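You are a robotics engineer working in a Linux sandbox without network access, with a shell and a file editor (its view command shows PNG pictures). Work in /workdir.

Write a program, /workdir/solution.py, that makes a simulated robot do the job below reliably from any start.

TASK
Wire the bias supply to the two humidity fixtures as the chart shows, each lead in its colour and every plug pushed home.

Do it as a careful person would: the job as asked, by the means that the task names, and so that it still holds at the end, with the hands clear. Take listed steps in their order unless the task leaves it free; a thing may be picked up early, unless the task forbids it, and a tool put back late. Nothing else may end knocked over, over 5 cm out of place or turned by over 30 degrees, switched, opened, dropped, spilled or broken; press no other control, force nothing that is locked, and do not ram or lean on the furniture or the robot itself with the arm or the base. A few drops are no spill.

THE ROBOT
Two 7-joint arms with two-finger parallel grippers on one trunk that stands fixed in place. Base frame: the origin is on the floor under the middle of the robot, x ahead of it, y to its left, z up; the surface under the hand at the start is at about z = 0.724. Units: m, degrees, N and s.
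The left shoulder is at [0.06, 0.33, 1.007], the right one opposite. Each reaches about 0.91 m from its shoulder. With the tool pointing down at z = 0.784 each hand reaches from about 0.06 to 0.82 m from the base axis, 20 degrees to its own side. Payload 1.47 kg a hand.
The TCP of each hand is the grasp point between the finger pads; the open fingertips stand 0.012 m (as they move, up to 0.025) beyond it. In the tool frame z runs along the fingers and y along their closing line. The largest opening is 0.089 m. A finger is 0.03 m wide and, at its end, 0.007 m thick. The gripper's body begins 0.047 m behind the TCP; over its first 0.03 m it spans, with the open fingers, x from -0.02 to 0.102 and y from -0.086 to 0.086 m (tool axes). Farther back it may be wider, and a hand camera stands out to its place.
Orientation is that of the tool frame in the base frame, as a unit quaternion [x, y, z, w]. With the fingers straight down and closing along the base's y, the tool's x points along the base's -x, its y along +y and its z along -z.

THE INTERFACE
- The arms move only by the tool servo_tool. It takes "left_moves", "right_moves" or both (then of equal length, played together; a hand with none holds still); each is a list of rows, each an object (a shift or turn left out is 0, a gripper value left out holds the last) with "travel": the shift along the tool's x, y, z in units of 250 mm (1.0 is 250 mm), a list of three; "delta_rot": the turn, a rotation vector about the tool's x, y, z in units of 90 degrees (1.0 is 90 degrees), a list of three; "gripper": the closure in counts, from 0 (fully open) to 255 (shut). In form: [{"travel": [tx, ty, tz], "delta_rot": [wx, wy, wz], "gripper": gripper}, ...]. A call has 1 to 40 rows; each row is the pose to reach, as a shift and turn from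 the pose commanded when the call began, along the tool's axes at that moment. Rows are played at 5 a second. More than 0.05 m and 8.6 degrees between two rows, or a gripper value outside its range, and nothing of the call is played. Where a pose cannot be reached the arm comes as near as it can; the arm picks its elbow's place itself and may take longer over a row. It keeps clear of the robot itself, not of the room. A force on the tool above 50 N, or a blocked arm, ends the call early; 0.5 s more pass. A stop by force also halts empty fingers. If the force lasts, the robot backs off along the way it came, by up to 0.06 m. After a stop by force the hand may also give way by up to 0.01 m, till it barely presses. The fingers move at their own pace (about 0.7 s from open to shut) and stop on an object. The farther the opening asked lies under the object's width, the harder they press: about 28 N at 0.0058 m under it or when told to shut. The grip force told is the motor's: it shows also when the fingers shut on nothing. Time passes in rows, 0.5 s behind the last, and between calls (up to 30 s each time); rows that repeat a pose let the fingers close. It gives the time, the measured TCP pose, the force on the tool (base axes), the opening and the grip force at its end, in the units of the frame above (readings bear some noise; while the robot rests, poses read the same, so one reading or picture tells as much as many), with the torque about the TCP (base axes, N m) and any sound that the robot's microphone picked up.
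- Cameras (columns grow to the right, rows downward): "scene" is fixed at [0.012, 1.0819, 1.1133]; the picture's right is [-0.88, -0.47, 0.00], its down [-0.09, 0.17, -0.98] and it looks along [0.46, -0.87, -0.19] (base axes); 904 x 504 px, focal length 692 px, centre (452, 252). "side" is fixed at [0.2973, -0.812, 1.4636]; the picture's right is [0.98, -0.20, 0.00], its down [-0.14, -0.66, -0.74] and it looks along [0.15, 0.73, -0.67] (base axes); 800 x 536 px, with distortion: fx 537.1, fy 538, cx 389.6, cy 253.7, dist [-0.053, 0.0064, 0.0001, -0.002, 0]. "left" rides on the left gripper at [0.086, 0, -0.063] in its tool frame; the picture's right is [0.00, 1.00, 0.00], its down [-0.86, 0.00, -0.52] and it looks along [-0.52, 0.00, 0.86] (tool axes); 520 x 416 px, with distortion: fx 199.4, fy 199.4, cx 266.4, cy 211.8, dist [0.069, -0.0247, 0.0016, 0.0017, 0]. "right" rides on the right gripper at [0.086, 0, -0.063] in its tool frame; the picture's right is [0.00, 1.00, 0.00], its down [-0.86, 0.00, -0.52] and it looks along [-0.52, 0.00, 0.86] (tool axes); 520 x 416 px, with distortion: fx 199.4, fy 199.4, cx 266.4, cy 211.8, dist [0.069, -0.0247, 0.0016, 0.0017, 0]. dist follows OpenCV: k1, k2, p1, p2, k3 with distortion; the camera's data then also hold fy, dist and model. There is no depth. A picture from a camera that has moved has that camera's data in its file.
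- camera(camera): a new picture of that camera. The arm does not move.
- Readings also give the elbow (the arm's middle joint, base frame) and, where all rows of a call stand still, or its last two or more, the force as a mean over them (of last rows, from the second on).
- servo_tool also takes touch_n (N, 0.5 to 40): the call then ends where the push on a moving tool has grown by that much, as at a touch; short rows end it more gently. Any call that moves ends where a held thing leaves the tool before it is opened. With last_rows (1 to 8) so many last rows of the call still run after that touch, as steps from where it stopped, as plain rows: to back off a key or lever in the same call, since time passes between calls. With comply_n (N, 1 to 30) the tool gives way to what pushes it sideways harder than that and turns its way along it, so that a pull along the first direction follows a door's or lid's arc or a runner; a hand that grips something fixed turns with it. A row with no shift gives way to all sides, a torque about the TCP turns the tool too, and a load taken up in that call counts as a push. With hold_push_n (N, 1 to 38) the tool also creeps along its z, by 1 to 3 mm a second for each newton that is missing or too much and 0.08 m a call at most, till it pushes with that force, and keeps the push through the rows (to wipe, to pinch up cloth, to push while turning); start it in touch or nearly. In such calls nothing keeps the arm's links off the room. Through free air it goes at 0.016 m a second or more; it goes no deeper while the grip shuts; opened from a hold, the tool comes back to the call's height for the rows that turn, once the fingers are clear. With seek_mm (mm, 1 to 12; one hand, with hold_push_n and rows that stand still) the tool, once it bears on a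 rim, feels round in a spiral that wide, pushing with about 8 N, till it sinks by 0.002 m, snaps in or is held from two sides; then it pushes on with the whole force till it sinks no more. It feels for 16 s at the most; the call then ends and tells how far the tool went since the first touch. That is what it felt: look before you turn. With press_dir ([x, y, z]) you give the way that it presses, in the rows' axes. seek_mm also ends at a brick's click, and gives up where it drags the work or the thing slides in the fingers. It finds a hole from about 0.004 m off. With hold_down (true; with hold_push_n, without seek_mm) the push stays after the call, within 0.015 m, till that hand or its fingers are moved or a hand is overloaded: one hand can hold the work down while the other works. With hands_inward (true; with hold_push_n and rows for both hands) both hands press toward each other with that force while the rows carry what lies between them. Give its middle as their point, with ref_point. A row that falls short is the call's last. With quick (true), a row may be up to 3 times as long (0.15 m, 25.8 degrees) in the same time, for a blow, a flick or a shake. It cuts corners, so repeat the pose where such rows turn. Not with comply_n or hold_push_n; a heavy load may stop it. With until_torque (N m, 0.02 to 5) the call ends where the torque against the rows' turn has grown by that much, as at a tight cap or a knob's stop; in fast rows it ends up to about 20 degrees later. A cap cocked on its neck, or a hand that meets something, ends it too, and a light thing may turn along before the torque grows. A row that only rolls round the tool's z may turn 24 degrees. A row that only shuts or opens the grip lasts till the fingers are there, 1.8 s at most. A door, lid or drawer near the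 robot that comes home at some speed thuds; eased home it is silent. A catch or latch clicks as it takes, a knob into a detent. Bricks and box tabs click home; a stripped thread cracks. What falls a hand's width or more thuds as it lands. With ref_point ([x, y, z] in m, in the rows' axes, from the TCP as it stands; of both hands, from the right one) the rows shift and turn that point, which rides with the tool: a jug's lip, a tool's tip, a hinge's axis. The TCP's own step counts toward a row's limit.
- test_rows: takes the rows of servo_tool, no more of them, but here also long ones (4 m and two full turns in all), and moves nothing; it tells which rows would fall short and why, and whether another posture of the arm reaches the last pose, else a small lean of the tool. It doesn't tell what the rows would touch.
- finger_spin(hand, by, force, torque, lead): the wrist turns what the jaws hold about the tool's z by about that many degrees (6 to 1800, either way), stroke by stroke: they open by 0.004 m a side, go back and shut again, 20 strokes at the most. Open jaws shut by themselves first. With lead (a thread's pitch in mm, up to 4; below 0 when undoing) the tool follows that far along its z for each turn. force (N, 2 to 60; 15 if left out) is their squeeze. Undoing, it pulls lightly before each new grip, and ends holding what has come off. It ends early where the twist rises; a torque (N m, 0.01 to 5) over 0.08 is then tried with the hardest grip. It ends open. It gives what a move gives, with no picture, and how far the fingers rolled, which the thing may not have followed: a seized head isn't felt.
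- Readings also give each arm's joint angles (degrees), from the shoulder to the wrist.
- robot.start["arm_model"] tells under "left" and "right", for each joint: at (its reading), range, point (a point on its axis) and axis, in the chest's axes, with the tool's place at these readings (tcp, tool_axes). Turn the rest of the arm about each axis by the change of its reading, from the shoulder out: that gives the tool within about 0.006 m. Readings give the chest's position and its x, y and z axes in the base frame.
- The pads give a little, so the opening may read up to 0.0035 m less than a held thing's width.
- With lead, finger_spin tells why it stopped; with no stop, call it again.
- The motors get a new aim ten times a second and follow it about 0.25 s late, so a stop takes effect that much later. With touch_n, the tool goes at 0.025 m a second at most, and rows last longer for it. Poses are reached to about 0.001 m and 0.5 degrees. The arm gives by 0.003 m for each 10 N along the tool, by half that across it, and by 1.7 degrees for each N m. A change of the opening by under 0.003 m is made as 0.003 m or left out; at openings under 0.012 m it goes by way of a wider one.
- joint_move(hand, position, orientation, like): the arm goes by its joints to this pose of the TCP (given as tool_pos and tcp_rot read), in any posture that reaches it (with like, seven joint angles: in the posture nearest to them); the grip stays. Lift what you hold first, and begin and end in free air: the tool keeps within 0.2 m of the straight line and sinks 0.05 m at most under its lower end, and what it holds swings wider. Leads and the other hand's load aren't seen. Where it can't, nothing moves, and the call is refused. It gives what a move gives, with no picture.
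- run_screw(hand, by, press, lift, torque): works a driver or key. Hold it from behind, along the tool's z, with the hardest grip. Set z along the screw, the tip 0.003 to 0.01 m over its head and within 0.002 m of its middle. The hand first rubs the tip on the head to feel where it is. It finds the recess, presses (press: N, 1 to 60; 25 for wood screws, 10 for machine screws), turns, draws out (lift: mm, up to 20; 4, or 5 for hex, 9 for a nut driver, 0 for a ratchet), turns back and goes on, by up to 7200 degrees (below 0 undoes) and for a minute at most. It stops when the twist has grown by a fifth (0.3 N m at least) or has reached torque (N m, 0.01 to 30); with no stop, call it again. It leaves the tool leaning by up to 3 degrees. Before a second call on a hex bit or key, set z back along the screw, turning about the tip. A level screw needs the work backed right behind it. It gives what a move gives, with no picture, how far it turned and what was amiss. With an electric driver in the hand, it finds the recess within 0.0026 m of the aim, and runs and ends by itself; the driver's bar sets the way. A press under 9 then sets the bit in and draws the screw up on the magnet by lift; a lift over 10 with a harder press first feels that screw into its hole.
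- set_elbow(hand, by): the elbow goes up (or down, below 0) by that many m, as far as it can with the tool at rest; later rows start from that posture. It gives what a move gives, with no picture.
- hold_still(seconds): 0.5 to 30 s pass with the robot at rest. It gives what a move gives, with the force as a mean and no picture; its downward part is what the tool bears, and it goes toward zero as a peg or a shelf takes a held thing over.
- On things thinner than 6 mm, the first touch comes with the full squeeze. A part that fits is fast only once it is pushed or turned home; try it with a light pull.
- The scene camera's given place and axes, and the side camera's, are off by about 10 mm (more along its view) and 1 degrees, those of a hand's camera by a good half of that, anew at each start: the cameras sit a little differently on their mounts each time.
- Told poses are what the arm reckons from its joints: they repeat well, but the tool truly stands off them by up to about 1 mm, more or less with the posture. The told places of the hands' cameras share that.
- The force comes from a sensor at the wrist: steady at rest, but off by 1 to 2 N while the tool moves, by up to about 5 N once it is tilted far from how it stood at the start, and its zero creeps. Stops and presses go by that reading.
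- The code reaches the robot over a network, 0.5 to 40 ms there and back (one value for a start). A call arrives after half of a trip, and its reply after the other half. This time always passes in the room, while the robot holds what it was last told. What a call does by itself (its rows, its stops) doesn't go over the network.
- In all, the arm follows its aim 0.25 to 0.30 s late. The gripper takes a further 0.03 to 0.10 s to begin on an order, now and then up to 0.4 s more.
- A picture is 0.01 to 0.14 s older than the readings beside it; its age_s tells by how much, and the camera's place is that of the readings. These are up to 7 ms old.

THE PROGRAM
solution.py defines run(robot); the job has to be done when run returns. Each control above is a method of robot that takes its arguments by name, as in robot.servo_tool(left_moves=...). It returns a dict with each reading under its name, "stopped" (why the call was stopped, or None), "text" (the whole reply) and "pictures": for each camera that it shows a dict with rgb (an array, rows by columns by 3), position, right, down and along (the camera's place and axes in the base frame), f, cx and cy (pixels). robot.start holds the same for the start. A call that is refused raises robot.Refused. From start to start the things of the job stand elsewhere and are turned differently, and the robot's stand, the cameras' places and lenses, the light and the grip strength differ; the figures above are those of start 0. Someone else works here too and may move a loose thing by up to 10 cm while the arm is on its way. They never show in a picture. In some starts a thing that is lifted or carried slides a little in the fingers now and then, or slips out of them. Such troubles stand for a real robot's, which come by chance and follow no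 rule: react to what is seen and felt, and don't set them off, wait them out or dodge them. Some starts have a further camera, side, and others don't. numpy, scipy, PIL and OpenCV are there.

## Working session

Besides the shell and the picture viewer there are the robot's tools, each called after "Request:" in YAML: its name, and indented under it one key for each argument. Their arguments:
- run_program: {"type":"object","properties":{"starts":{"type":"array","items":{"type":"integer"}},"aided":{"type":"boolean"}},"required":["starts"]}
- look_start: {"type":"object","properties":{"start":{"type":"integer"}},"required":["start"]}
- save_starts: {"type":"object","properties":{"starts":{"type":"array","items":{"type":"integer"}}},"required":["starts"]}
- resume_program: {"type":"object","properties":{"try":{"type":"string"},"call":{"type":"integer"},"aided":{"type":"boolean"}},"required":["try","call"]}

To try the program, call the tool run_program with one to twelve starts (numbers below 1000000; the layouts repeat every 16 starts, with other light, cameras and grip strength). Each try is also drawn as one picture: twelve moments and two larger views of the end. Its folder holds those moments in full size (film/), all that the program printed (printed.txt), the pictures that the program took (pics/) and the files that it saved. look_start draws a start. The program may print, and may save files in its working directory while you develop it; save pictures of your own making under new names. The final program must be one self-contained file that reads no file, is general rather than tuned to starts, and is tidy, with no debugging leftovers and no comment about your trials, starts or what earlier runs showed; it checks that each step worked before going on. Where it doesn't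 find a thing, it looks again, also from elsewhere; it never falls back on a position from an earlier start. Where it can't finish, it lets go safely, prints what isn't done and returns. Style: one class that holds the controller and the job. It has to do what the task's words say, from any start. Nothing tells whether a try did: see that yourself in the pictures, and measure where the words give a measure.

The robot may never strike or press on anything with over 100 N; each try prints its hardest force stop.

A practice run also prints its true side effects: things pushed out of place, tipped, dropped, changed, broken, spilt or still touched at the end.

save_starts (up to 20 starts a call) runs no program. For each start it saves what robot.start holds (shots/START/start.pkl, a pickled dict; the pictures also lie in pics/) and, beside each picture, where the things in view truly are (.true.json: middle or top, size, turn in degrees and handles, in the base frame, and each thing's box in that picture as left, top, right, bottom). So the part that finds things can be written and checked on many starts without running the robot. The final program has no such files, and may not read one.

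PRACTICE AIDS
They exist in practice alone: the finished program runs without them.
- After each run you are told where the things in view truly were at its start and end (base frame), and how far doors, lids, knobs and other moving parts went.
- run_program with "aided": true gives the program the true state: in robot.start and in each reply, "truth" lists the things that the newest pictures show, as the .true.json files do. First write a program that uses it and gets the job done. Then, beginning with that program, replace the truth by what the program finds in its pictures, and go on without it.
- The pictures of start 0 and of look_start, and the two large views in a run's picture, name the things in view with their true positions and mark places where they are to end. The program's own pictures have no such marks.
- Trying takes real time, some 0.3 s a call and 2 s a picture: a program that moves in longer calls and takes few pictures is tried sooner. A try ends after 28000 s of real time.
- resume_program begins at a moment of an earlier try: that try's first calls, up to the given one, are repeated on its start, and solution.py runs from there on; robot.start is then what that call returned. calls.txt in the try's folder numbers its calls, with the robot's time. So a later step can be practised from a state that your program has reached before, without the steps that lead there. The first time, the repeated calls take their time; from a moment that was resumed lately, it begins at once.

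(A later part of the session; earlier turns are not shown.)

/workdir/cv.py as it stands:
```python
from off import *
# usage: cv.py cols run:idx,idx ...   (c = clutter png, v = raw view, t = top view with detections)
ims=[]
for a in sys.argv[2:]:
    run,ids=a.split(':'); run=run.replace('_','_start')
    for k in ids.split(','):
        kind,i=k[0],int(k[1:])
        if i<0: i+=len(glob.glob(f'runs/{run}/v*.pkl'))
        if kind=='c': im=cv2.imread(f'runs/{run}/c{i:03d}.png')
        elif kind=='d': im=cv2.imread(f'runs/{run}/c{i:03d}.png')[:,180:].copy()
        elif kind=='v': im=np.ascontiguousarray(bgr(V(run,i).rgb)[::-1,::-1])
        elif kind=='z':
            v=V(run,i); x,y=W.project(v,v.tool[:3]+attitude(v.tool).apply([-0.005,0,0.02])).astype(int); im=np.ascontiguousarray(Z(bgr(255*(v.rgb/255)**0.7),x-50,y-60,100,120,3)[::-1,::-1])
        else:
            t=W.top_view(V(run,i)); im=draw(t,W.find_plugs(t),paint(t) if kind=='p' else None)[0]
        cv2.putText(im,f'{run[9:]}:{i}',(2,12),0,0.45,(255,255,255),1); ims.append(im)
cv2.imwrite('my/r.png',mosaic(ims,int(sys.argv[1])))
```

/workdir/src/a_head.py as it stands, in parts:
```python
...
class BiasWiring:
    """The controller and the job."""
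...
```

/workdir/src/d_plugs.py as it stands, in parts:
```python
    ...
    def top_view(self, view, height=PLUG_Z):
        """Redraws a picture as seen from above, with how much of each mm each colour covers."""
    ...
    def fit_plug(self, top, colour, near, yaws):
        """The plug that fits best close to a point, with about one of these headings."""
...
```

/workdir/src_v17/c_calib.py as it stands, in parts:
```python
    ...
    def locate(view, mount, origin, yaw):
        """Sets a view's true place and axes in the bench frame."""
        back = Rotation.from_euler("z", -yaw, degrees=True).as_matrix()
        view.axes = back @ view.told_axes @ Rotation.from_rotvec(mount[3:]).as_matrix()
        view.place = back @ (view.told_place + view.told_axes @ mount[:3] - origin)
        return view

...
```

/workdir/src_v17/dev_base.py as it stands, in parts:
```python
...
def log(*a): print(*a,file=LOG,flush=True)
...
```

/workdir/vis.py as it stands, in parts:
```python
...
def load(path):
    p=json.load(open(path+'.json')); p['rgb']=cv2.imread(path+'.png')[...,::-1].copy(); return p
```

```bash
cd /workdir && sed -n '226,250p;316,336p' runs/019_start208/log.txt | cut -c1-250
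```

```text
  #210 t354.0 r [-266.1 211.8 26.5 148.0 0.0 0.0] err [-0.5 0.0 -0.2 0.0 0.2 0.2] gap 20.6/0 F [-0.2, -0.2, 0.4] q [104, 100, -96, 96, 99, 97, 34]   
  #211 t355.3 r [-266.3 211.8 26.4 148.0 0.1 0.0] err [-0.4 0.0 -0.3 0.0 0.1 0.1] gap 13.6/27 F [-0.2, -0.4, 0.3] q [104, 100, -96, 96, 99, 97, 34]   
PICK right 1 (0, np.False_) 0.0262
  #212 t361.9 r [-46.0 -18.0 130.0 0.0 0.0 0.0] err [0.2 1.1 -0.3 0.2 -0.2 0.2] gap 13.6/27 F [-0.3, 0.2, 0.0] q [55, 87, -101, 62, 93, 101, 166]   
  #213 t363.0 r [-46.2 -18.0 70.2 0.0 0.0 0.0] err [0.2 0.5 -0.8 0.3 -0.1 0.1] gap 13.6/27 F [-0.4, -0.2, 0.4] q [57, 92, -97, 64, 95, 96, 165]   
  #214 t363.8 r [-46.2 -18.0 62.2 0.0 0.0 0.0] err [0.8 -0.0 0.0 0.3 -0.1 0.1] gap 13.6/27 F [-0.2, -0.4, 0.4] q [57, 92, -97, 64, 95, 95, 165]   
  #215 t365.1 r [-24.2 -18.0 62.2 0.0 0.0 0.0] err [-6.3 -0.3 -1.8 -0.4 -0.4 -0.1] gap 13.3/27 F [-20.7, -2.9, 2.1] q [52, 92, -96, 57, 94, 94, 168]   
  #216 t366.2 r [-18.2 -19.0 64.9 0.0 0.6 0.0] err [-8.3 1.0 -8.6 -0.4 -1.4 0.1] gap 11.9/27 F [-25.2, -2.5, -4.1] q [50, 92, -96, 54, 94, 94, 169]   
  #217 t367.1 r [-12.2 -19.8 65.1 0.0 1.2 0.0] err [-2.1 0.6 0.5 0.2 0.1 0.0] gap 11.9/27 F [-10.7, 0.3, 0.5] q [49, 91, -96, 52, 95, 93, 169]   
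  #218 t368.1 r [-6.2 -19.6 67.2 0.0 1.8 0.0] err [-8.1 0.8 -1.6 0.2 -0.2 -0.1] gap 11.9/27 F [-25.6, -7.0, 2.2] q [49, 91, -96, 52, 94, 92, 169]   
  #219 t369.1 r [-0.2 -22.2 70.0 0.0 2.4 0.0] err [-14.0 4.7 -4.5 0.2 -1.3 -0.2] gap 11.9/27 F [-11.2, -0.3, 2.7] q [48, 91, -95, 51, 94, 93, 170]  stopped in row 2 (right hand): the force on the tool passed its limit at 62 N (the reading 
  #220 t370.0 r [-8.2 -17.4 68.4 0.2 1.7 -0.2] err [-5.9 0.1 -3.1 -0.0 -0.3 0.4] gap 11.9/27 F [-27.5, -3.2, 1.9] q [49, 90, -95, 52, 94, 92, 170]   
  #221 t371.1 r [-2.2 -18.6 71.1 0.2 2.3 -0.2] err [-11.9 1.7 -5.8 -0.0 -1.3 0.4] gap 11.9/27 F [-5.7, 0.1, 0.8] q [49, 90, -95, 51, 93, 92, 170]  stopped in row 2 (right hand): the force on the tool passed its limit at 60 N (the reading 
  #222 t372.1 r [-8.1 -16.7 67.5 0.2 1.6 0.2] err [-6.0 0.0 -2.3 -0.1 -0.2 0.1] gap 11.9/27 F [-25.0, -4.5, 3.1] q [49, 90, -94, 52, 93, 92, 170]   
  #223 t373.1 r [-2.1 -18.3 70.6 0.2 2.2 0.2] err [-11.9 4.2 -4.6 -0.0 -1.0 0.2] gap 11.9/27 F [-11.6, 1.2, 3.4] q [49, 90, -94, 51, 93, 92, 170]  stopped in row 2 (right hand): the force on the tool passed its limit at 59 N (the reading 
  #224 t374.7 r [-46.2 -18.0 62.2 0.0 0.0 0.0] err [0.4 -3.0 -1.6 0.0 -0.1 0.1] gap 11.9/27 F [-0.4, -0.4, 0.3] q [57, 90, -93, 65, 91, 93, 164]   
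  #226 view 34 right
PUSH stuck
PUTDOWN
  #227 t387.5 r [-210.0 110.0 130.0 3.8 0.0 0.0] err [0.9 0.7 -0.0 -0.4 -0.1 -0.3] gap 11.9/27 F [-0.3, -0.5, 0.4] q [94, 88, -101, 97, 86, 100, 165]   
  #228 t392.4 r [-210.0 110.0 29.2 3.8 0.0 0.0] err [0.4 1.1 3.1 0.2 -0.4 -0.2] gap 11.9/28 F [-0.7, -0.6, 2.9] q [95, 95, -93, 99, 95, 94, 165]  stopped in row 3 (right hand): the force on the tool changed by as much as was asked; the  
  #229 t393.6 r [-209.6 111.1 32.3 4.0 -0.4 -0.2] err [-0.3 -0.2 -0.6 0.0 0.3 0.2] gap 20.6/0 F [-0.3, -0.5, 0.7] q [95, 95, -92, 99, 95, 93, 165]   
  #230 t397.5 r [-209.6 111.1 115.0 4.0 -0.4 -0.2] err [-0.7 -0.1 -1.0 0.0 0.1 0.1] gap 20.6/0 F [-0.2, -0.3, 0.3] q [94, 90, -100, 98, 88, 100, 165]   
  #231 t401.1 r [-367.7 -428.8 244.2 -22.7 0.0 0.0] err [-2.3 -0.6 -1.3 -0.2 0.1 0.4] gap 88.6/0 F [0.1, -0.2, 0.5] q [50, 71, -113, 122, 62, 98, 117]   
  #232 t402.2 rest right 1 q [60, 49, -108, 124, 47, 80, 128]
  #289 t506.8 r [-49.5 -18.0 63.2 0.0 8.0 0.0] err [-0.5 0.3 -0.0 0.1 0.1 0.0] gap 11.9/27 F [-0.4, -0.0, 0.7] q [-16, 63, 57, 80, -61, 60, -136]   
  #291 view 40 right
PUSH missed
  #292 t508.9 r [-44.7 -18.0 64.4 0.0 -4.0 0.0] err [0.0 -0.2 0.7 0.1 -0.1 0.1] gap 11.9/27 F [0.0, 0.0, 0.3] q [-5, 71, 56, 57, -52, 79, -148]   
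  #293 t510.2 r [-22.7 -18.0 64.4 0.0 -4.0 0.0] err [-9.3 1.4 -0.3 0.2 -1.9 -0.4] gap 11.9/27 F [-27.5, -4.5, 8.6] q [2, 75, 54, 42, -51, 84, -152]   
  #294 t511.4 r [-44.7 -18.0 64.4 0.0 -4.0 0.0] err [-0.4 0.8 -0.4 0.1 -0.0 -0.1] gap 11.9/27 F [-0.3, -0.2, 0.2] q [-5, 70, 56, 58, -52, 78, -147]   
  #296 view 41 right
PUSH missed
  #297 t513.2 r [-45.0 -18.0 60.9 0.0 -4.0 0.0] err [0.7 -0.5 0.2 -0.1 -0.0 -0.1] gap 11.9/27 F [-0.1, 0.1, 0.6] q [-5, 71, 55, 57, -52, 78, -147]   
  #298 t514.5 r [-23.0 -18.0 60.9 0.0 -4.0 0.0] err [-8.6 0.8 -0.2 0.0 -1.8 -0.5] gap 11.9/27 F [-27.5, -5.0, 8.2] q [2, 75, 54, 43, -50, 84, -152]   
  #299 t515.5 r [-17.0 -20.0 66.0 0.0 -3.4 0.0] err [-4.2 2.6 1.7 0.2 -1.0 -0.0] gap 11.9/26 F [-10.2, 0.6, 4.1] q [3, 76, 54, 40, -50, 84, -154]   
  #300 t516.5 r [-11.0 -19.8 69.5 0.0 -2.8 0.0] err [-9.1 2.3 -3.0 0.2 -1.9 -0.4] gap 11.9/27 F [-18.4, -0.3, 2.2] q [5, 77, 53, 36, -50, 85, -155]   
  #301 t517.7 r [-5.0 -20.0 72.1 0.0 -2.2 0.0] err [-11.1 2.4 -4.5 0.2 -1.0 -0.4] gap 11.9/27 F [-11.2, -3.4, 4.3] q [4, 76, 53, 38, -51, 83, -154]  stopped in row 2 (right hand): the force on the tool passed its limit at 70 N (the reading 
  #302 t519.0 r [-10.1 -19.0 71.2 0.2 -2.6 -0.4] err [-6.0 1.4 -3.5 -0.0 -0.9 -0.3] gap 11.9/27 F [-11.9, -3.5, 4.4] q [5, 76, 53, 37, -51, 84, -154]  stopped in row 2 (right hand): the force on the tool passed its limit at 55 N (the reading 
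  #303 t519.9 r [-10.1 -19.1 71.2 0.2 -2.9 -0.7] err [-6.0 1.0 -3.8 0.0 -0.5 0.1] gap 11.9/27 F [-38.8, -7.5, 6.1] q [5, 76, 52, 37, -50, 84, -154]   
  #304 t520.7 r [-7.9 -22.1 74.2 0.2 -2.7 -0.7] err [-8.1 4.1 -6.7 0.0 -0.7 0.1] gap 11.9/27 F [-44.5, -5.7, 4.3] q [5, 76, 52, 37, -50, 84, -154]   
  #305 t522.3 r [-45.0 -18.0 60.9 0.0 -4.0 0.0] err [-0.6 0.0 -1.0 0.2 -0.2 0.1] gap 11.9/27 F [-0.3, -0.2, 0.2] q [-5, 70, 54, 58, -50, 77, -148]   
  #307 view 42 right
PUSH stuck
PUTDOWN
  #308 t535.8 r [-210.0 140.0 130.0 0.0 0.0 0.0] err [-0.4 0.4 0.6 -0.2 -0.3 0.3] gap 11.9/26 F [0.2, -0.3, -0.1] q [-9, 50, 65, 96, -48, 67, -119]   
```

```bash
cd /workdir && python - <<'E'
import glob,re,numpy as np
import cv2
R=[]
for f in sorted(glob.glob('runs/01[479]_*/log.txt')):
    for l in open(f):
        m=re.search(r'#(\d+) t\S+ (\w) \[(\S+) (\S+) (\S+) (\S+) (\S+) .*?err \[(\S+) (\S+) (\S+) .*gap (\S+)/.*F \[(.*?),',l)
        if m and float(m[3])>-32 and 50<float(m[5])<85 and float(m[11])<15:
            R.append((float(m[3]),float(m[8]),float(m[12]),'snap' in l,'limit' in l,float(m[7]),int(f[14:17])))
R=np.array(R,float)
S=R[R[:,3]>0]
print(len(R),len(S))
print('aim at snap pct',np.percentile(S[:,0],[0,25,50,75,90,97,99,100]))
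print('meas at snap',np.percentile(S[:,0]+S[:,1],[0,25,50,75,90,97,99,100]))
print('F at snap',np.percentile(-S[:,2],[0,25,50,75,90,97,99,100]))
for lo in range(2,18,2):
    k=(-R[:,1]>=lo)&(-R[:,1]<lo+2)&(R[:,4]==0)
    if k.any(): print(lo,k.sum(),np.percentile(-R[k,2],[0,10,50,90,100]))
print(S[np.argsort(-S[:,0])[:12]])
print(S[np.argsort(-(S[:,0]+S[:,1]))[:12]])
E
python cv.py 3 019_208:v34,v39,v40,v41,v42,c33
```

```text
2663 528
aim at snap pct [-19.4 -12.1 -12.  -11.9  -6.1  -6.   -5.9   0. ]
meas at snap [-23.7   -20.9   -20.1   -19.6   -19.1   -18.4   -17.581 -15.5  ]
F at snap [ 6.8   13.575 16.2   18.9   22.    24.095 27.646 31.9  ]
2 420 [ 3.5  4.6  6.5  8.5 15.3]
4 204 [ 5.6  8.1 10.5 13.7 27.5]
6 447 [ 8.   10.96 13.9  17.4  38.8 ]
8 303 [10.5  12.92 16.9  22.5  44.5 ]
10 95 [12.9  15.88 20.1  27.94 30.9 ]
12 248 [15.8 19.1 25.  32.3 34.7]
14 169 [15.8 21.1 27.5 32.2 35.3]
16 14 [21.9  26.1  29.4  32.54 33.1 ]
[[ -0.  -17.1 -21.9   1.    0.    2.4 214. ]
 [ -1.2 -18.7 -31.9   1.    0.    2.3 203. ]
 [ -3.9 -14.5 -17.1   1.    0.   10.3 113. ]
 [ -5.9 -13.3 -22.9   1.    0.    1.8 100. ]
 [ -5.9 -13.4 -23.4   1.    0.    1.8 208. ]
 [ -5.9 -13.9 -24.5   1.    0.    1.8 200. ]
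 [ -5.9 -14.5 -21.5   1.    0.    1.8 206. ]
 [ -5.9 -13.8 -22.1   1.    0.    1.8 100. ]
 [ -5.9 -13.9 -21.8   1.    0.    1.8 206. ]
 [ -5.9 -14.2 -21.1   1.    0.    1.8 114. ]
 [ -5.9 -13.2 -22.    1.    0.    1.8 114. ]
 [ -5.9 -14.  -25.    1.    0.    1.8 100. ]]
[[ -6.   -9.5 -22.5   1.    0.    1.8 101. ]
 [ -0.  -17.1 -21.9   1.    0.    2.4 214. ]
 [ -6.2 -11.  -30.9   1.    0.    1.8 208. ]
 [-12.2  -5.  -13.5   1.    0.    1.2 208. ]
 [ -6.  -11.4 -22.8   1.    0.    1.8 113. ]
 [ -6.1 -11.4 -22.5   1.    0.    1.8 113. ]
 [-12.   -5.8 -11.1   1.    0.    1.2 104. ]
 [-11.9  -6.  -13.3   1.    0.    1.2 208. ]
 [-12.1  -6.1 -13.5   1.    0.    1.2 106. ]
 [ -6.1 -12.1 -26.8   1.    0.    1.8 100. ]
 [-10.7  -7.6 -13.3   1.    0.   -2.8 104. ]
 [ -6.1 -12.2 -23.6   1.    0.    1.8 128. ]]
```

View /workdir/my/r.png

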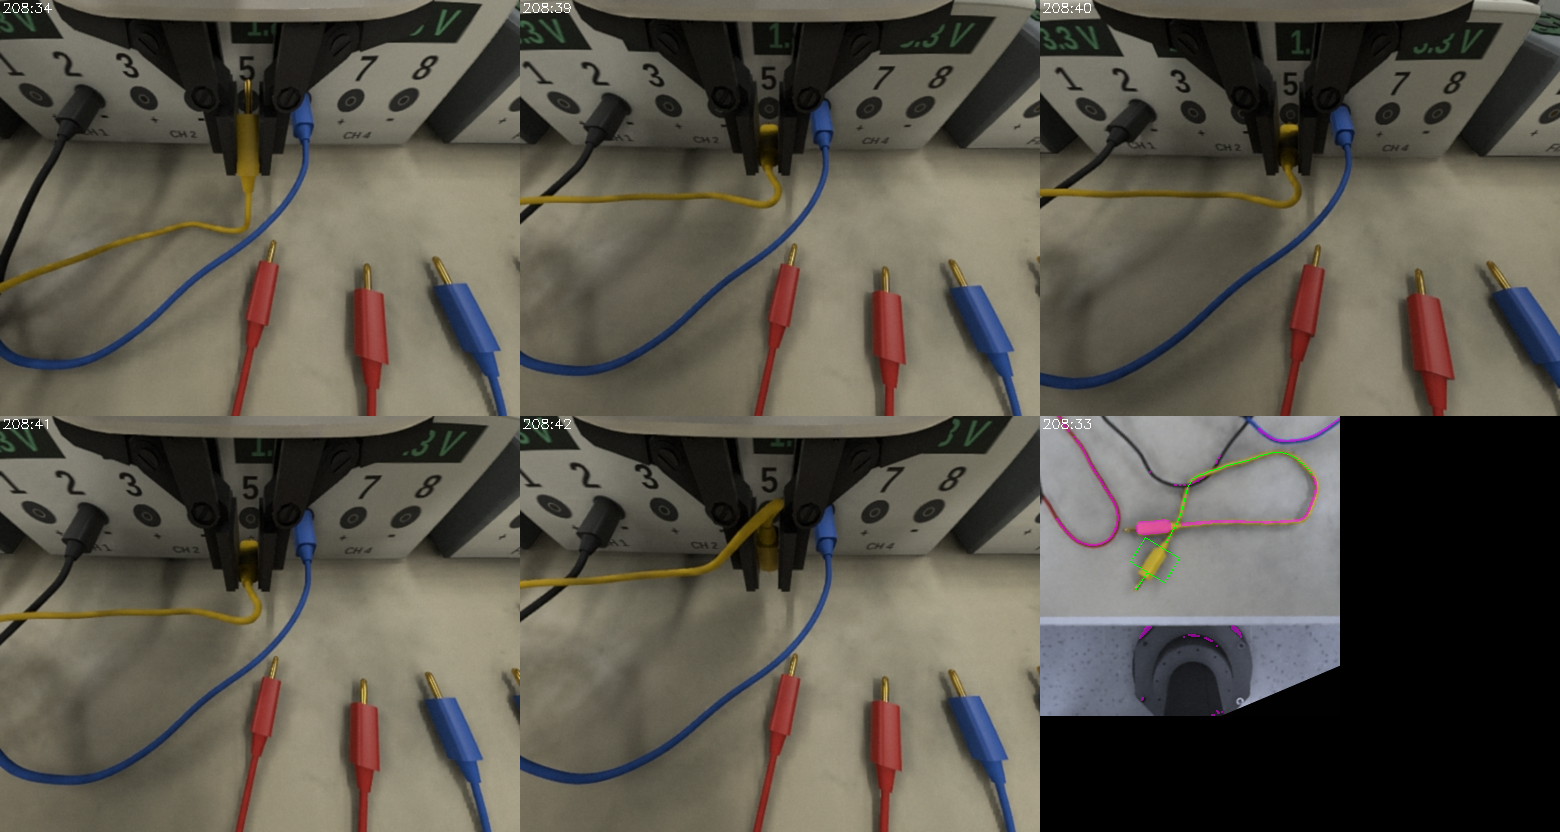

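```bash
cd /workdir && cat > pushes.py <<'E'
import glob,re,numpy as np,sys
P=[]
for f in sorted(glob.glob(sys.argv[1] if len(sys.argv)>1 else 'runs/01[0479]_*/log.txt')):
    seq=[];prev=None
    for l in open(f):
        m=re.search(r'#(\d+) t\S+ (\w) \[(\S+) (\S+) (\S+) (\S+) (\S+) .*?err \[(\S+) (\S+) (\S+) .*gap (\S+)/.*F \[(.*?),.* q \[\S+ \S+ \S+ (\d+)',l)
        if m:
            x=float(m[3]); 
            if not seq and prev and abs(x-prev[0]-22)<0.15 and abs(float(m[5])-prev[1])<0.1: mouth=x-12; seq=[None]
            if seq: seq.append((x,x+float(m[8])-mouth,-float(m[12]),'snap' in l,int(m[13]),float(m[11]),m[1]))
            prev=(x,float(m[5]))
        if l.startswith('PUSH') and seq:
            s=seq[1:]; k=next((i for i,r in enumerate(s) if r[3]),len(s)-2)
            P.append((f[5:17],l.split()[1],s[:k+1])); seq=[]
H=np.array([(s[0][1],s[0][2],s[0][4],len(s)) for _,o,s in P if o=='home'])
print(len(H),'depth',np.percentile(H[:,0],[0,1,10,50,100]),'load',np.percentile(H[:,1],[0,50,90,99,100]),np.bincount(H[:,3].astype(int)))
for f,o,s in P:
    if o!='home' or s[0][2]>17 or len(s)>4 or s[0][1]<2:
        print(f,s[0][6],o,'elbow',s[0][4],'gap',s[0][5],' '.join(f'{d:.1f}/{F:.0f}' for _,d,F,*_ in s))
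E
python pushes.py
```

```text
726 depth [ 3.1   6.55  8.8   9.7  11.8 ] load [ 1.1    5.9    8.05  11.525 25.2  ] [  0   0  47 554 120   5]
010_start31/ 460 missed elbow 102 gap 12.0 2.5/24
010_start31/ 465 stuck elbow 110 gap 12.0 6.9/11 7.1/24 8.1/34 17.4/23 21.0/29 21.1/42
010_start32/ 495 missed elbow 52 gap 13.2 -5.3/-1 -1.8/-1 -1.4/6 -1.4/14
010_start32/ 503 missed elbow 63 gap 12.0 2.4/27
010_start32/ 508 missed elbow 52 gap 12.0 -11.0/-1 -8.3/-1 -5.8/-1 -2.7/-0 -0.2/-0 -0.2/7 -0.2/19
010_start32/ 547 missed elbow 52 gap 12.0 -6.2/-0 -2.8/-1 -0.6/1 -0.4/10 -0.3/23
010_start32/ 556 home elbow 62 gap 12.0 6.3/25 12.8/22 16.2/31 20.4/34
010_start39/ 156 missed elbow 87 gap 12.0 1.4/30
010_start39/ 177 missed elbow 108 gap 12.0 0.7/24
010_start39/ 182 home elbow 115 gap 12.0 8.7/8 10.3/13 11.2/23 11.4/31 18.3/27
010_start40/ 157 missed elbow 87 gap 12.0 1.3/29
010_start40/ 303 missed elbow 98 gap 12.0 1.8/27
010_start40/ 358 missed elbow 117 gap 12.0 1.0/24
010_start40/ 363 home elbow 123 gap 12.0 6.0/11 6.9/19 7.1/31 8.0/36 21.2/19
010_start41/ 164 missed elbow 100 gap 12.1 -0.3/32
014_start100 160 stuck elbow 106 gap 12.0 3.6/14 6.6/18 18.1/11 19.1/21 20.5/30 20.6/41
014_start100 565 home elbow 92 gap 12.0 3.1/23 11.7/12 13.8/23 17.9/27
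014_start133 147 missed elbow 60 gap 12.1 2.0/21
014_start133 152 stuck elbow 72 gap 12.1 6.6/10 7.0/19 7.0/26 8.8/32 13.8/29 20.1/29 20.1/41
014_start133 304 missed elbow 77 gap 12.1 2.5/21
017_start102 416 missed elbow 120 gap 12.2 1.7/22
017_start102 421 stuck elbow 128 gap 12.2 6.2/9 6.2/20 6.5/31
017_start103 177 missed elbow 88 gap 12.0 1.5/30
017_start103 200 missed elbow 108 gap 12.0 2.1/20
017_start104 157 missed elbow 87 gap 12.0 2.0/28
017_start104 218 missed elbow 111 gap 12.0 1.4/21
017_start104 223 stuck elbow 118 gap 12.0 5.8/10 6.1/20 6.4/29
017_start104 341 missed elbow 116 gap 12.0 0.5/23
017_start104 346 missed elbow 123 gap 12.0 1.6/21
017_start113 95 missed elbow 62 gap 12.1 2.2/20
017_start113 100 home elbow 73 gap 12.1 6.9/11 7.1/17 7.2/28 7.4/33 20.4/17
017_start113 316 missed elbow 92 gap 12.1 1.8/23
017_start113 321 stuck elbow 100 gap 12.1 6.5/13 6.9/23
017_start115 120 missed elbow 125 gap 12.1 2.0/23
019_start200 331 missed elbow 116 gap 11.9 -0.1/24
019_start200 336 missed elbow 123 gap 11.9 1.4/21
019_start200 1067 missed elbow 113 gap 11.9 2.7/21
019_start203 161 missed elbow 91 gap 11.8 1.9/23
019_start203 166 stuck elbow 100 gap 11.8 7.0/10 7.3/20 7.4/29 20.0/16 20.2/29 20.3/40
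019_start203 211 home elbow 91 gap 11.8 8.7/8 9.7/16 11.1/21 11.5/32 16.2/32
019_start203 228 missed elbow 72 gap 11.8 0.9/23
019_start203 233 stuck elbow 82 gap 11.8 5.6/11 5.9/21 6.0/29
019_start208 215 stuck elbow 57 gap 13.3 5.7/21 9.7/25 21.9/11 21.9/26 22.0/11 22.1/28 22.1/6 22.1/25 22.2/12
019_start208 283 missed elbow 56 gap 11.9 2.3/28
019_start208 288 missed elbow 73 gap 11.9 2.9/27
019_start208 293 missed elbow 42 gap 11.9 2.7/28
019_start208 298 stuck elbow 43 gap 11.9 3.4/28 13.8/10 14.9/18 18.9/11 18.9/12 18.9/39 19.0/44
019_start212 80 missed elbow 89 gap 12.0 2.2/24
019_start212 265 missed elbow 66 gap 14.4 1.2/21
019_start212 270 missed elbow 79 gap 14.4 2.5/20
019_start214 321 home elbow 64 gap 12.0 8.1/8 12.3/7 13.5/14 16.4/17 18.9/22
019_start221 120 missed elbow 88 gap 12.5 0.2/19
019_start221 125 missed elbow 96 gap 12.5 1.4/17
019_start221 130 stuck elbow 83 gap 12.5 5.3/11 5.4/19 5.5/27
```

```bash
cd /workdir && python sm.py 019_start200 | grep "blu>A4" | cut -c1-1200; python cv.py 5 019_200:c50,c53,c54,c56,c64,c72,c92,c95,c97,c107,c160,c162
```

```text
(no output)
```

View /workdir/my/r.png

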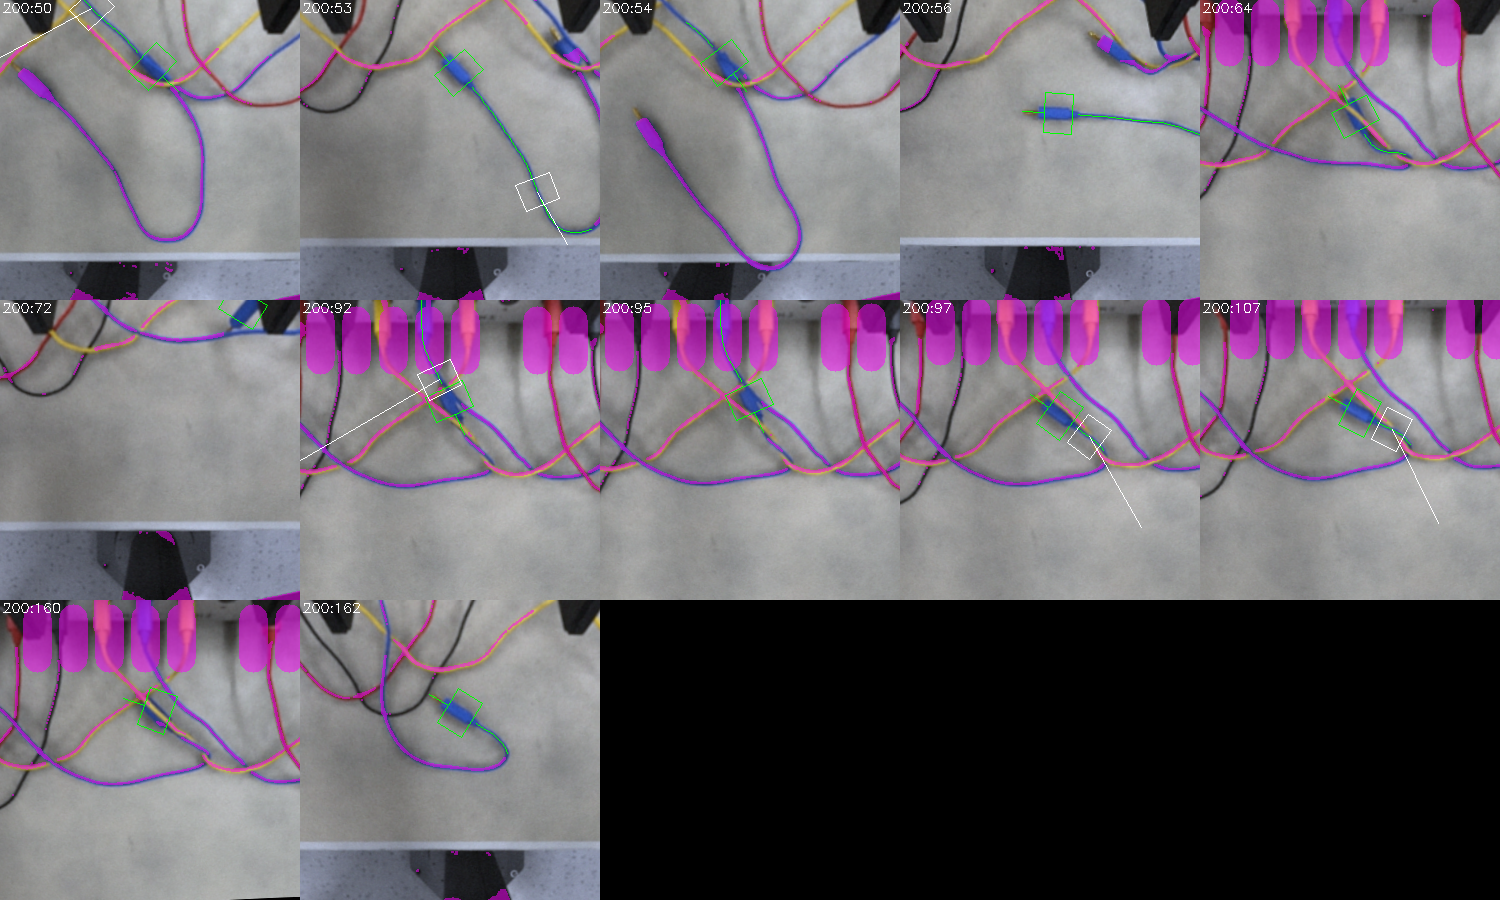

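```bash
cd /workdir && python sm.py 019 | grep -A6 start200 | grep "blu>A4" | cut -c1-900; grep -n "HOIST" -A12 runs/019_start200/log.txt | grep -v "q \[.*\]   $" | grep "stopped\|HOIST" | sed 's/ q \[[^]]*\]//' | cut -c1-200; grep -n "found" runs/019_start200/log.txt | head -40 | python -c "
import sys,re
for l in sys.stdin:
    print(l.split(':')[0],[m for m in re.findall(r\"\('e', (-?\d+), (-?\d+), (-?\d+), ([\d.]+)\)\",l) if -110<int(m[1])<20],end='; ')"
```

```text
blu>A4 S50:6(-141,-68,-134)c124 pull S51:6(-140,-67,-136)c112 pull S52:6(-140,-62,-138)c112 pull S53:A4(-152,56,42)c0 pull S54:6(-137,-60,-142)c106 PUTDOWN S56:A4(-198,26,86)c0 home LOST:6:64 S64:6(-97,4,28)c22 HOIST <#510 pop> home LOST:6:72 S72:6(-102,-24,-32)c0 HOIST <#550 pop> home S74:6(-119,-16,-32)c0 PICKFAIL S75:6(-88,-6,-158)c203 pull S76:6(-82,-10,10)c145 pull S77:6(-90,-3,-156)c170 pull S78:6(-86,-2,66)c83 pull S79:6(-83,-2,68)c91 PICKFAIL S80:6(-82,-4,60)c68 pull S81:6(-88,-6,-156)c178 S82:6(-88,-6,-156)c173 pull S83:6(-88,-5,-156)c191 S84:6(-88,-5,-156)c191 pull S85:6(-89,-6,-156)c191 False
blu>A4 S92:6(-89,-6,-156)c191 pull S93:6(-88,-6,-156)c175 pull S94:6(-90,-7,-156)c156 pull S95:6(-89,-7,-156)c158 HOIST <#743 pop> home S97:6(-99,13,54)c73 pull LOST:6:105 S105:6(-91,11,66)c81 HOIST <#798 pop> home S107:6(-104,17,62)c125 pull S108:6(-99,16,56)c92 pull LOST:6:116 S116:6(-90,14,70)c90 nopull LOST:6:124 S124:6(-90,13,70)c89 nopull LOST:6:132 S132:6(-90,13,70)c97 nopull LOST:6:140 S140:6(-90,13,70)c92 nopull LOST:6:148 S148:6(-90,13,70)c103 nopull False
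blu>A4 LOST:6:160 S160:6(-90,14,70)c89 HOIST <#1040 pop> home S162:6(-190,121,58)c0 missed home True
156:HOIST
427:HOIST
581:HOIST
625:HOIST
869:HOIST
930:HOIST
1206:HOIST
39 []; 42 []; 45 []; 50 []; 53 [('-91', '19', '10', '1.62')]; 56 []; 60 [('-89', '19', '10', '1.58')]; 79 [('-90', '19', '10', '1.63')]; 100 []; 113 []; 116 []; 119 []; 138 []; 141 []; 144 []; 147 []; 150 []; 153 []; 175 []; 196 []; 209 []; 230 []; 243 []; 265 []; 284 [('-120', '-105', '52', '1.59')]; 305 []; 324 []; 351 []; 364 [('-160', '19', '14', '1.58')]; 394 [('-148', '14', '40', '1.37')]; 397 [('-149', '14', '40', '1.39')]; 411 [('-147', '14', '32', '1.4')]; 425 []; 446 [('-137', '-63', '-124', '1.2')]; 467 [('-141', '-68', '-134', '1.26')]; 476 [('-140', '-67', '-136', '1.24'), ('-164', '-93', '-132', '0.77')]; 490 [('-140', '-62', '-138', '1.25')]; 504 []; 517 [('-137', '-60', '-142', '1.28')]; 531 []; 
```

```bash
cd /workdir && sed -n '581,597p;1206,1222p' runs/019_start200/log.txt | sed 's/ q \[[^]]*\]//; s/ err \[[^]]*\]//' | cut -c1-150; python cv.py 3 019_200:v48,v49,v50,v92,v160,v54
```

```text
HOIST
  #507 t882.0 r [-20.1 211.0 113.0 0.0 0.0 0.0] gap 20.3/0 F [0.1, 0.3, -0.3]   
  #508 t885.3 r [-20.1 211.0 63.0 0.0 0.0 0.0] gap 20.3/0 F [0.2, 0.2, -0.9]   
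  #509 t886.5 r [-20.1 211.1 63.0 0.0 -0.0 -0.0] gap 11.9/29 F [0.0, 0.0, -0.6]   
  #510 t888.0 r [-50.1 211.1 63.0 0.0 -0.0 -0.0] gap 11.9/28 F [0.0, 0.0, -0.6] pop  
  #511 t906.9 r [-140.0 30.0 460.0 0.0 0.0 0.0] gap 11.9/28 F [0.4, 0.2, -1.6]   
  #512 t913.4 r [-50.0 211.0 130.0 0.0 0.0 0.0] gap 11.9/28 F [0.1, 0.2, -0.7]   
  #513 t914.5 r [-46.1 211.0 71.0 0.0 0.0 0.0] gap 11.9/28 F [0.4, 0.1, -0.5]   
  #514 t915.4 r [-46.1 211.0 63.0 0.0 0.0 0.0] gap 11.9/28 F [0.3, 0.2, -0.8]   
  #515 t916.8 r [-24.1 211.0 63.0 0.0 0.0 0.0] gap 11.9/28 F [-5.6, -2.1, 1.1]   
  #516 t917.7 r [-18.1 210.2 65.8 0.0 0.6 0.0] gap 11.9/28 F [-10.6, -2.6, -0.9]   
  #517 t918.6 r [-12.1 209.1 67.8 0.0 1.2 0.0] gap 11.9/28 F [-17.2, -3.1, -1.7]   
  #518 t919.5 r [-6.1 207.7 69.5 0.0 1.8 0.0] gap 11.9/28 F [-17.3, -1.5, -4.8] snap  
  #519 t920.5 r [-0.1 207.1 69.9 0.0 2.4 0.0] gap 11.9/27 F [-28.2, -6.5, -1.4]   
  #520 t921.2 r [-19.6 211.0 63.0 0.0 0.0 0.0] gap 11.9/27 F [0.8, 1.6, -2.3]   
  #521 t922.4 r [-19.6 211.0 63.0 0.0 0.0 0.0] gap 20.9/0 F [0.2, 0.0, -0.6]   
PUSH home
HOIST
  #1035 t1782.4 r [-106.3 -388.3 231.8 -3.4 0.0 0.0] gap 88.7/0 F [0.2, 0.5, -0.9]   
  #1036 t1783.1 rest right 1
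  #1037 t1785.7 l [-20.0 210.9 113.0 0.0 0.0 0.0] gap 20.9/0 F [0.3, 0.1, 0.0]   
  #1038 t1788.2 l [-20.0 210.9 63.0 0.0 0.0 0.0] gap 20.9/0 F [0.4, -0.2, 0.0]   
  #1039 t1789.3 l [-20.2 210.7 63.0 0.0 -0.0 -0.0] gap 11.9/28 F [-0.5, 0.6, -0.2]   
  #1040 t1790.9 l [-50.2 210.7 63.0 0.0 -0.0 -0.0] gap 11.9/28 F [0.3, -0.1, -0.3] pop  
  #1041 t1809.5 l [-193.9 68.9 460.0 0.0 0.0 0.0] gap 11.9/28 F [0.3, -0.4, -0.7]   
  #1042 t1815.8 l [-50.0 210.9 130.0 0.0 0.0 0.0] gap 11.9/28 F [0.6, -0.6, -0.6]   
  #1043 t1817.0 l [-46.0 210.9 71.0 0.0 0.0 0.0] gap 11.9/28 F [0.1, -0.7, 0.3]   
  #1044 t1817.8 l [-46.0 210.9 63.0 0.0 0.0 0.0] gap 11.9/28 F [0.6, -0.3, 0.1]   
  #1045 t1819.2 l [-24.0 210.9 63.0 0.0 0.0 0.0] gap 11.9/28 F [-6.7, 0.7, 2.6]   
  #1046 t1820.1 l [-18.0 211.3 66.0 0.0 0.6 0.0] gap 11.9/28 F [-15.8, 2.7, 1.4]   
  #1047 t1821.0 l [-12.0 212.5 68.6 0.0 1.2 0.0] gap 11.9/28 F [-16.6, 0.9, -2.0] snap  
  #1048 t1822.0 l [-6.0 213.0 69.8 0.0 1.8 0.0] gap 11.9/28 F [-31.4, 4.5, 1.8]   
  #1049 t1822.7 l [-19.5 210.9 63.0 0.0 0.0 0.0] gap 11.9/28 F [-2.5, -0.2, 0.7]   
  #1050 t1823.8 l [-19.5 210.9 63.0 0.0 0.0 0.0] gap 20.9/0 F [0.2, -0.2, 0.0]   
```

View /workdir/my/r.png

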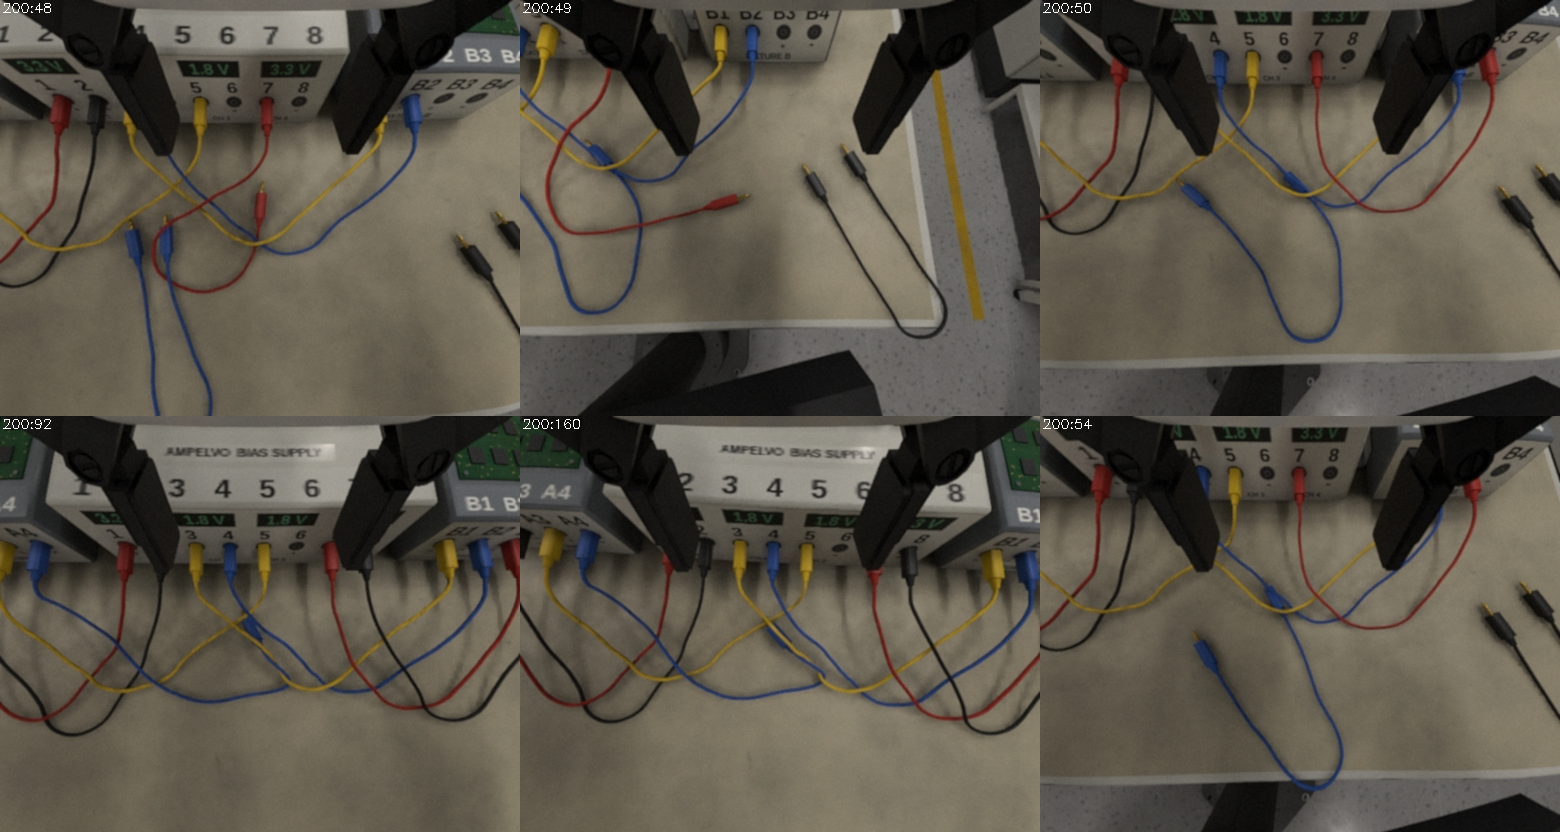

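```bash
cd /workdir && grep -n "460.0" runs/019_*/log.txt | sed 's/.*start//; s/gap.* q/q/' | cut -c1-170; sed -n 1,25p zs.py; cat > fl.py <<'E'
import sys,pickle,glob,numpy as np
src=''.join(open(f).read() for f in sorted(glob.glob('src/[a-z]_*.py'))); exec(src)
j=BiasWiring.__new__(BiasWiring); j.plugs=[]
def top_of(run,n):
    d=pickle.load(open(f'runs/{run}/v{n:03d}.pkl','rb')); v=SimpleNamespace(**d); v.rgb=v.rgb.astype(np.float32)
    return j.top_view(j.locate(v,*d['cal']))
if __name__=='__main__':
  for n,xy,yaw in ((49,(-137,-63),-124),(50,(-141,-68),-134),(51,(-140,-67),-136),(52,(-140,-62),-138),(54,(-137,-60),-142),(75,(-88,-6),-158),(92,(-89,-6),-156)):
    t=top_of('019_start200',n)
    print(n,[(np.round(p.xy*1000),p.yaw,round(float(p.score),2)) for p in (j.fit_plug(t,'blue',np.array(xy)*.001,[yaw+k]) for k in (0,180))])
  for n,xy,yaw in ((49,(-108,-140),140),(58,(-100,-144),-48)):
    t=top_of('019_start211',n)
    print(n,[(np.round(p.xy*1000),p.yaw,round(float(p.score),2)) for p in (j.fit_plug(t,'blue',np.array(xy)*.001,[yaw+k]) for k in (0,180))])
E
python fl.py
```

```text
200/log.txt:145:  #143 t191.0 l [-70.0 460.0 150.0 0.0 -20.0 0.0] err [0.7 0.2 0.4 -0.0 -0.2 -0.2] q [-26, 59, 62, 65, -44, 101, -164]   
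200/log.txt:151:  #149 t198.1 l [-30.0 460.0 150.0 0.0 -20.0 0.0] err [0.6 -1.6 -0.1 0.0 -0.1 -0.1] q [-12, 66, 55, 40, -46, 108, -171]   
200/log.txt:161:  #156 t227.5 l [-140.0 310.0 460.0 0.0 0.0 0.0] err [-1.2 -1.2 -0.1 -0.0 0.2 0.3] q [-31, 32, 87, 64, -35, 110, -150]   
200/log.txt:432:  #380 t651.7 r [-140.0 -270.0 460.0 0.0 0.0 0.0] err [0.5 0.9 0.1 0.0 0.0 -0.2] q [-100, 46, 131, 94, -37, 115, -144]   
200/log.txt:586:  #511 t906.9 r [-140.0 30.0 460.0 0.0 0.0 0.0] err [-0.8 0.4 -0.3 0.0 0.1 0.0] q [-44, 27, 99, 76, -28, 106, -121]   
200/log.txt:630:  #551 t975.3 r [-140.0 30.0 460.0 0.0 0.0 0.0] err [-1.9 0.6 -0.9 -0.3 0.2 0.1] q [-46, 24, 98, 77, -25, 105, -123]   
200/log.txt:874:  #744 t1335.5 r [-140.0 30.0 460.0 0.0 0.0 0.0] err [0.2 -0.7 -0.1 0.1 -0.3 0.2] q [-44, 27, 99, 76, -28, 106, -121]   
200/log.txt:935:  #799 t1425.9 r [-140.0 30.0 460.0 0.0 0.0 0.0] err [-0.4 -0.0 -0.2 -0.1 0.1 0.0] q [-45, 25, 97, 76, -26, 106, -123]   
200/log.txt:1213:  #1041 t1809.5 l [-193.9 68.9 460.0 0.0 0.0 0.0] err [-0.4 -0.1 -0.1 -0.3 -0.1 -0.1] q [18, 39, 75, 42, -43, 118, -127]   
205/log.txt:319:  #284 t460.0 r [-182.4 -257.9 26.1 29.0 0.0 0.0] err [0.6 0.5 -0.2 0.0 -0.0 0.0] q [60, 58, -69, 120, 69, 58, 90]   
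207/log.txt:540:  #466 t803.7 r [-140.0 -30.0 460.0 0.0 0.0 0.0] err [-0.0 1.0 -0.3 -0.1 0.0 -0.1] q [-73, 25, 108, 85, -24, 103, -144]   
212/log.txt:612:  #535 t956.3 r [-140.0 -160.0 460.0 0.0 0.0 0.0] err [1.2 0.7 0.8 -0.1 0.0 0.1] q [-44, 48, 112, 69, -53, 120, -144]   
213/log.txt:170:  #161 t257.1 r [-191.1 74.9 460.0 0.0 0.0 0.0] err [0.5 -1.1 1.0 -0.3 -0.0 0.2] q [7, 39, 72, 42, -42, 116, -116]   
from off import *
ims=[]
for a in sys.argv[1:]:
    run,i=a.split(':'); v=V(run.replace('_','_start'),int(i)); y=min((0.072,0.265,-0.072,-0.265),key=lambda y:abs(y-v.tool[1]))
    X,Y=np.mgrid[0.015:-0.05:-0.0002,y+0.07:y-0.07:-0.0002]
    px=W.project(v,np.dstack([X,Y,X*0+JACK_Z])).astype(np.float32)
    im=cv2.remap(v.rgb,px,None,cv2.INTER_CUBIC); im=bgr(im*170/np.median(im)); cv2.putText(im,a,(2,12),0,0.45,(255,255,255),1); ims.append(im)
cv2.imwrite('my/r.png',mosaic(ims,2))
49 [(array([-137.,  -63.]), np.float64(-124.0), 1.2), (array([-132.,  -56.]), np.float64(50.0), 0.94)]
50 [(array([-142.,  -68.]), np.float64(-134.0), 1.25), (array([-134.,  -61.]), np.float64(50.0), 1.08)]
51 [(array([-140.,  -67.]), np.float64(-136.0), 1.23), (array([-135.,  -61.]), np.float64(50.0), 1.08)]
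52 [(array([-140.,  -62.]), np.float64(-138.0), 1.25), (array([-132.,  -54.]), np.float64(34.0), 1.01)]
54 [(array([-137.,  -60.]), np.float64(-142.0), 1.28), (array([-130.,  -54.]), np.float64(30.0), 1.0)]
75 [(array([-88.,  -6.]), np.float64(-158.0), 1.03), (array([-77.,  -2.]), np.float64(20.0), 0.81)]
92 [(array([-89.,  -6.]), np.float64(-156.0), 1.1), (array([-83.,  -2.]), np.float64(28.0), 0.76)]
49 [(array([-108., -140.]), np.float64(140.0), 0.97), (array([-100., -145.]), np.float64(-48.0), 0.91)]
58 [(array([-100., -145.]), np.float64(-48.0), 0.96), (array([-108., -140.]), np.float64(140.0), 0.95)]
```

```bash
cd /workdir && cat > fl2.py <<'E'
from fl import *
import re
C={'d':'red','w':'yellow','e':'blue','k':'black'}
out=[];ims=[]
for f in sorted(glob.glob('runs/01[0479]_*/log.txt')):
    n=None
    for l in open(f):
        m=re.search(r'view (\d+)',l)
        if m: n=int(m[1])
        if 'found' in l:
            t=None
            for c,x,y,a,s in re.findall(r"\('(\w)', (-?\d+), (-?\d+), (-?\d+), ([\d.]+)\)",l):
                if abs(int(a))>100 and float(s)>0.95 and not ('200' in f and n>76):
                    t=t or top_of(f.split('/')[1],n); xy=np.array([int(x),int(y)])*.001
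                    r=j.fit_plug(t,C[c],xy,[int(a)+180]); mg=(float(s)-r.score)/(-np.cos(np.radians(int(a)))+np.cos(np.radians(r.yaw)))
                    if mg<0.3:
                        u,v=np.int32((xy-t.corner)*1000); im=np.clip(np.pad(t.rgb,((60,60),(60,60),(0,0)))[u:u+120,v:v+120][::-1,::-1,::-1]*150,0,255).astype(np.uint8).copy()
                        im=cv2.resize(im,(150,150)); cv2.putText(im,f'{f[14:17]} {c} {a} {s}',(0,10),0,0.4,(255,255,255)); cv2.putText(im,f'{r.score:.2f} m{mg:.2f}',(0,145),0,0.4,(255,255,255)); ims.append((mg,im))
                    out.append(mg)
print(len(out),np.sort(np.round(out,2))[:60])
ims=[i for _,i in sorted(ims,key=lambda a:a[0])][:50]; ims+=[ims[0]*0]*(-len(ims)%10)
cv2.imwrite('my/r.png',np.vstack([np.hstack(ims[k:k+10]) for k in range(0,len(ims),10)]))
E
python fl2.py
```

```text
111 [-0.11  0.03  0.03  0.04  0.04  0.06  0.06  0.07  0.07  0.09  0.1   0.1
  0.12  0.12  0.12  0.13  0.15  0.17  0.18  0.18  0.2   0.2   0.2   0.21
  0.21  0.22  0.22  0.22  0.23  0.23  0.24  0.25  0.25  0.25  0.26  0.26
  0.26  0.26  0.27  0.28  0.28  0.28  0.28  0.29  0.29  0.29  0.29  0.29
  0.29  0.3   0.31  0.31  0.31  0.31  0.32  0.32  0.33  0.33  0.35  0.37]
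```

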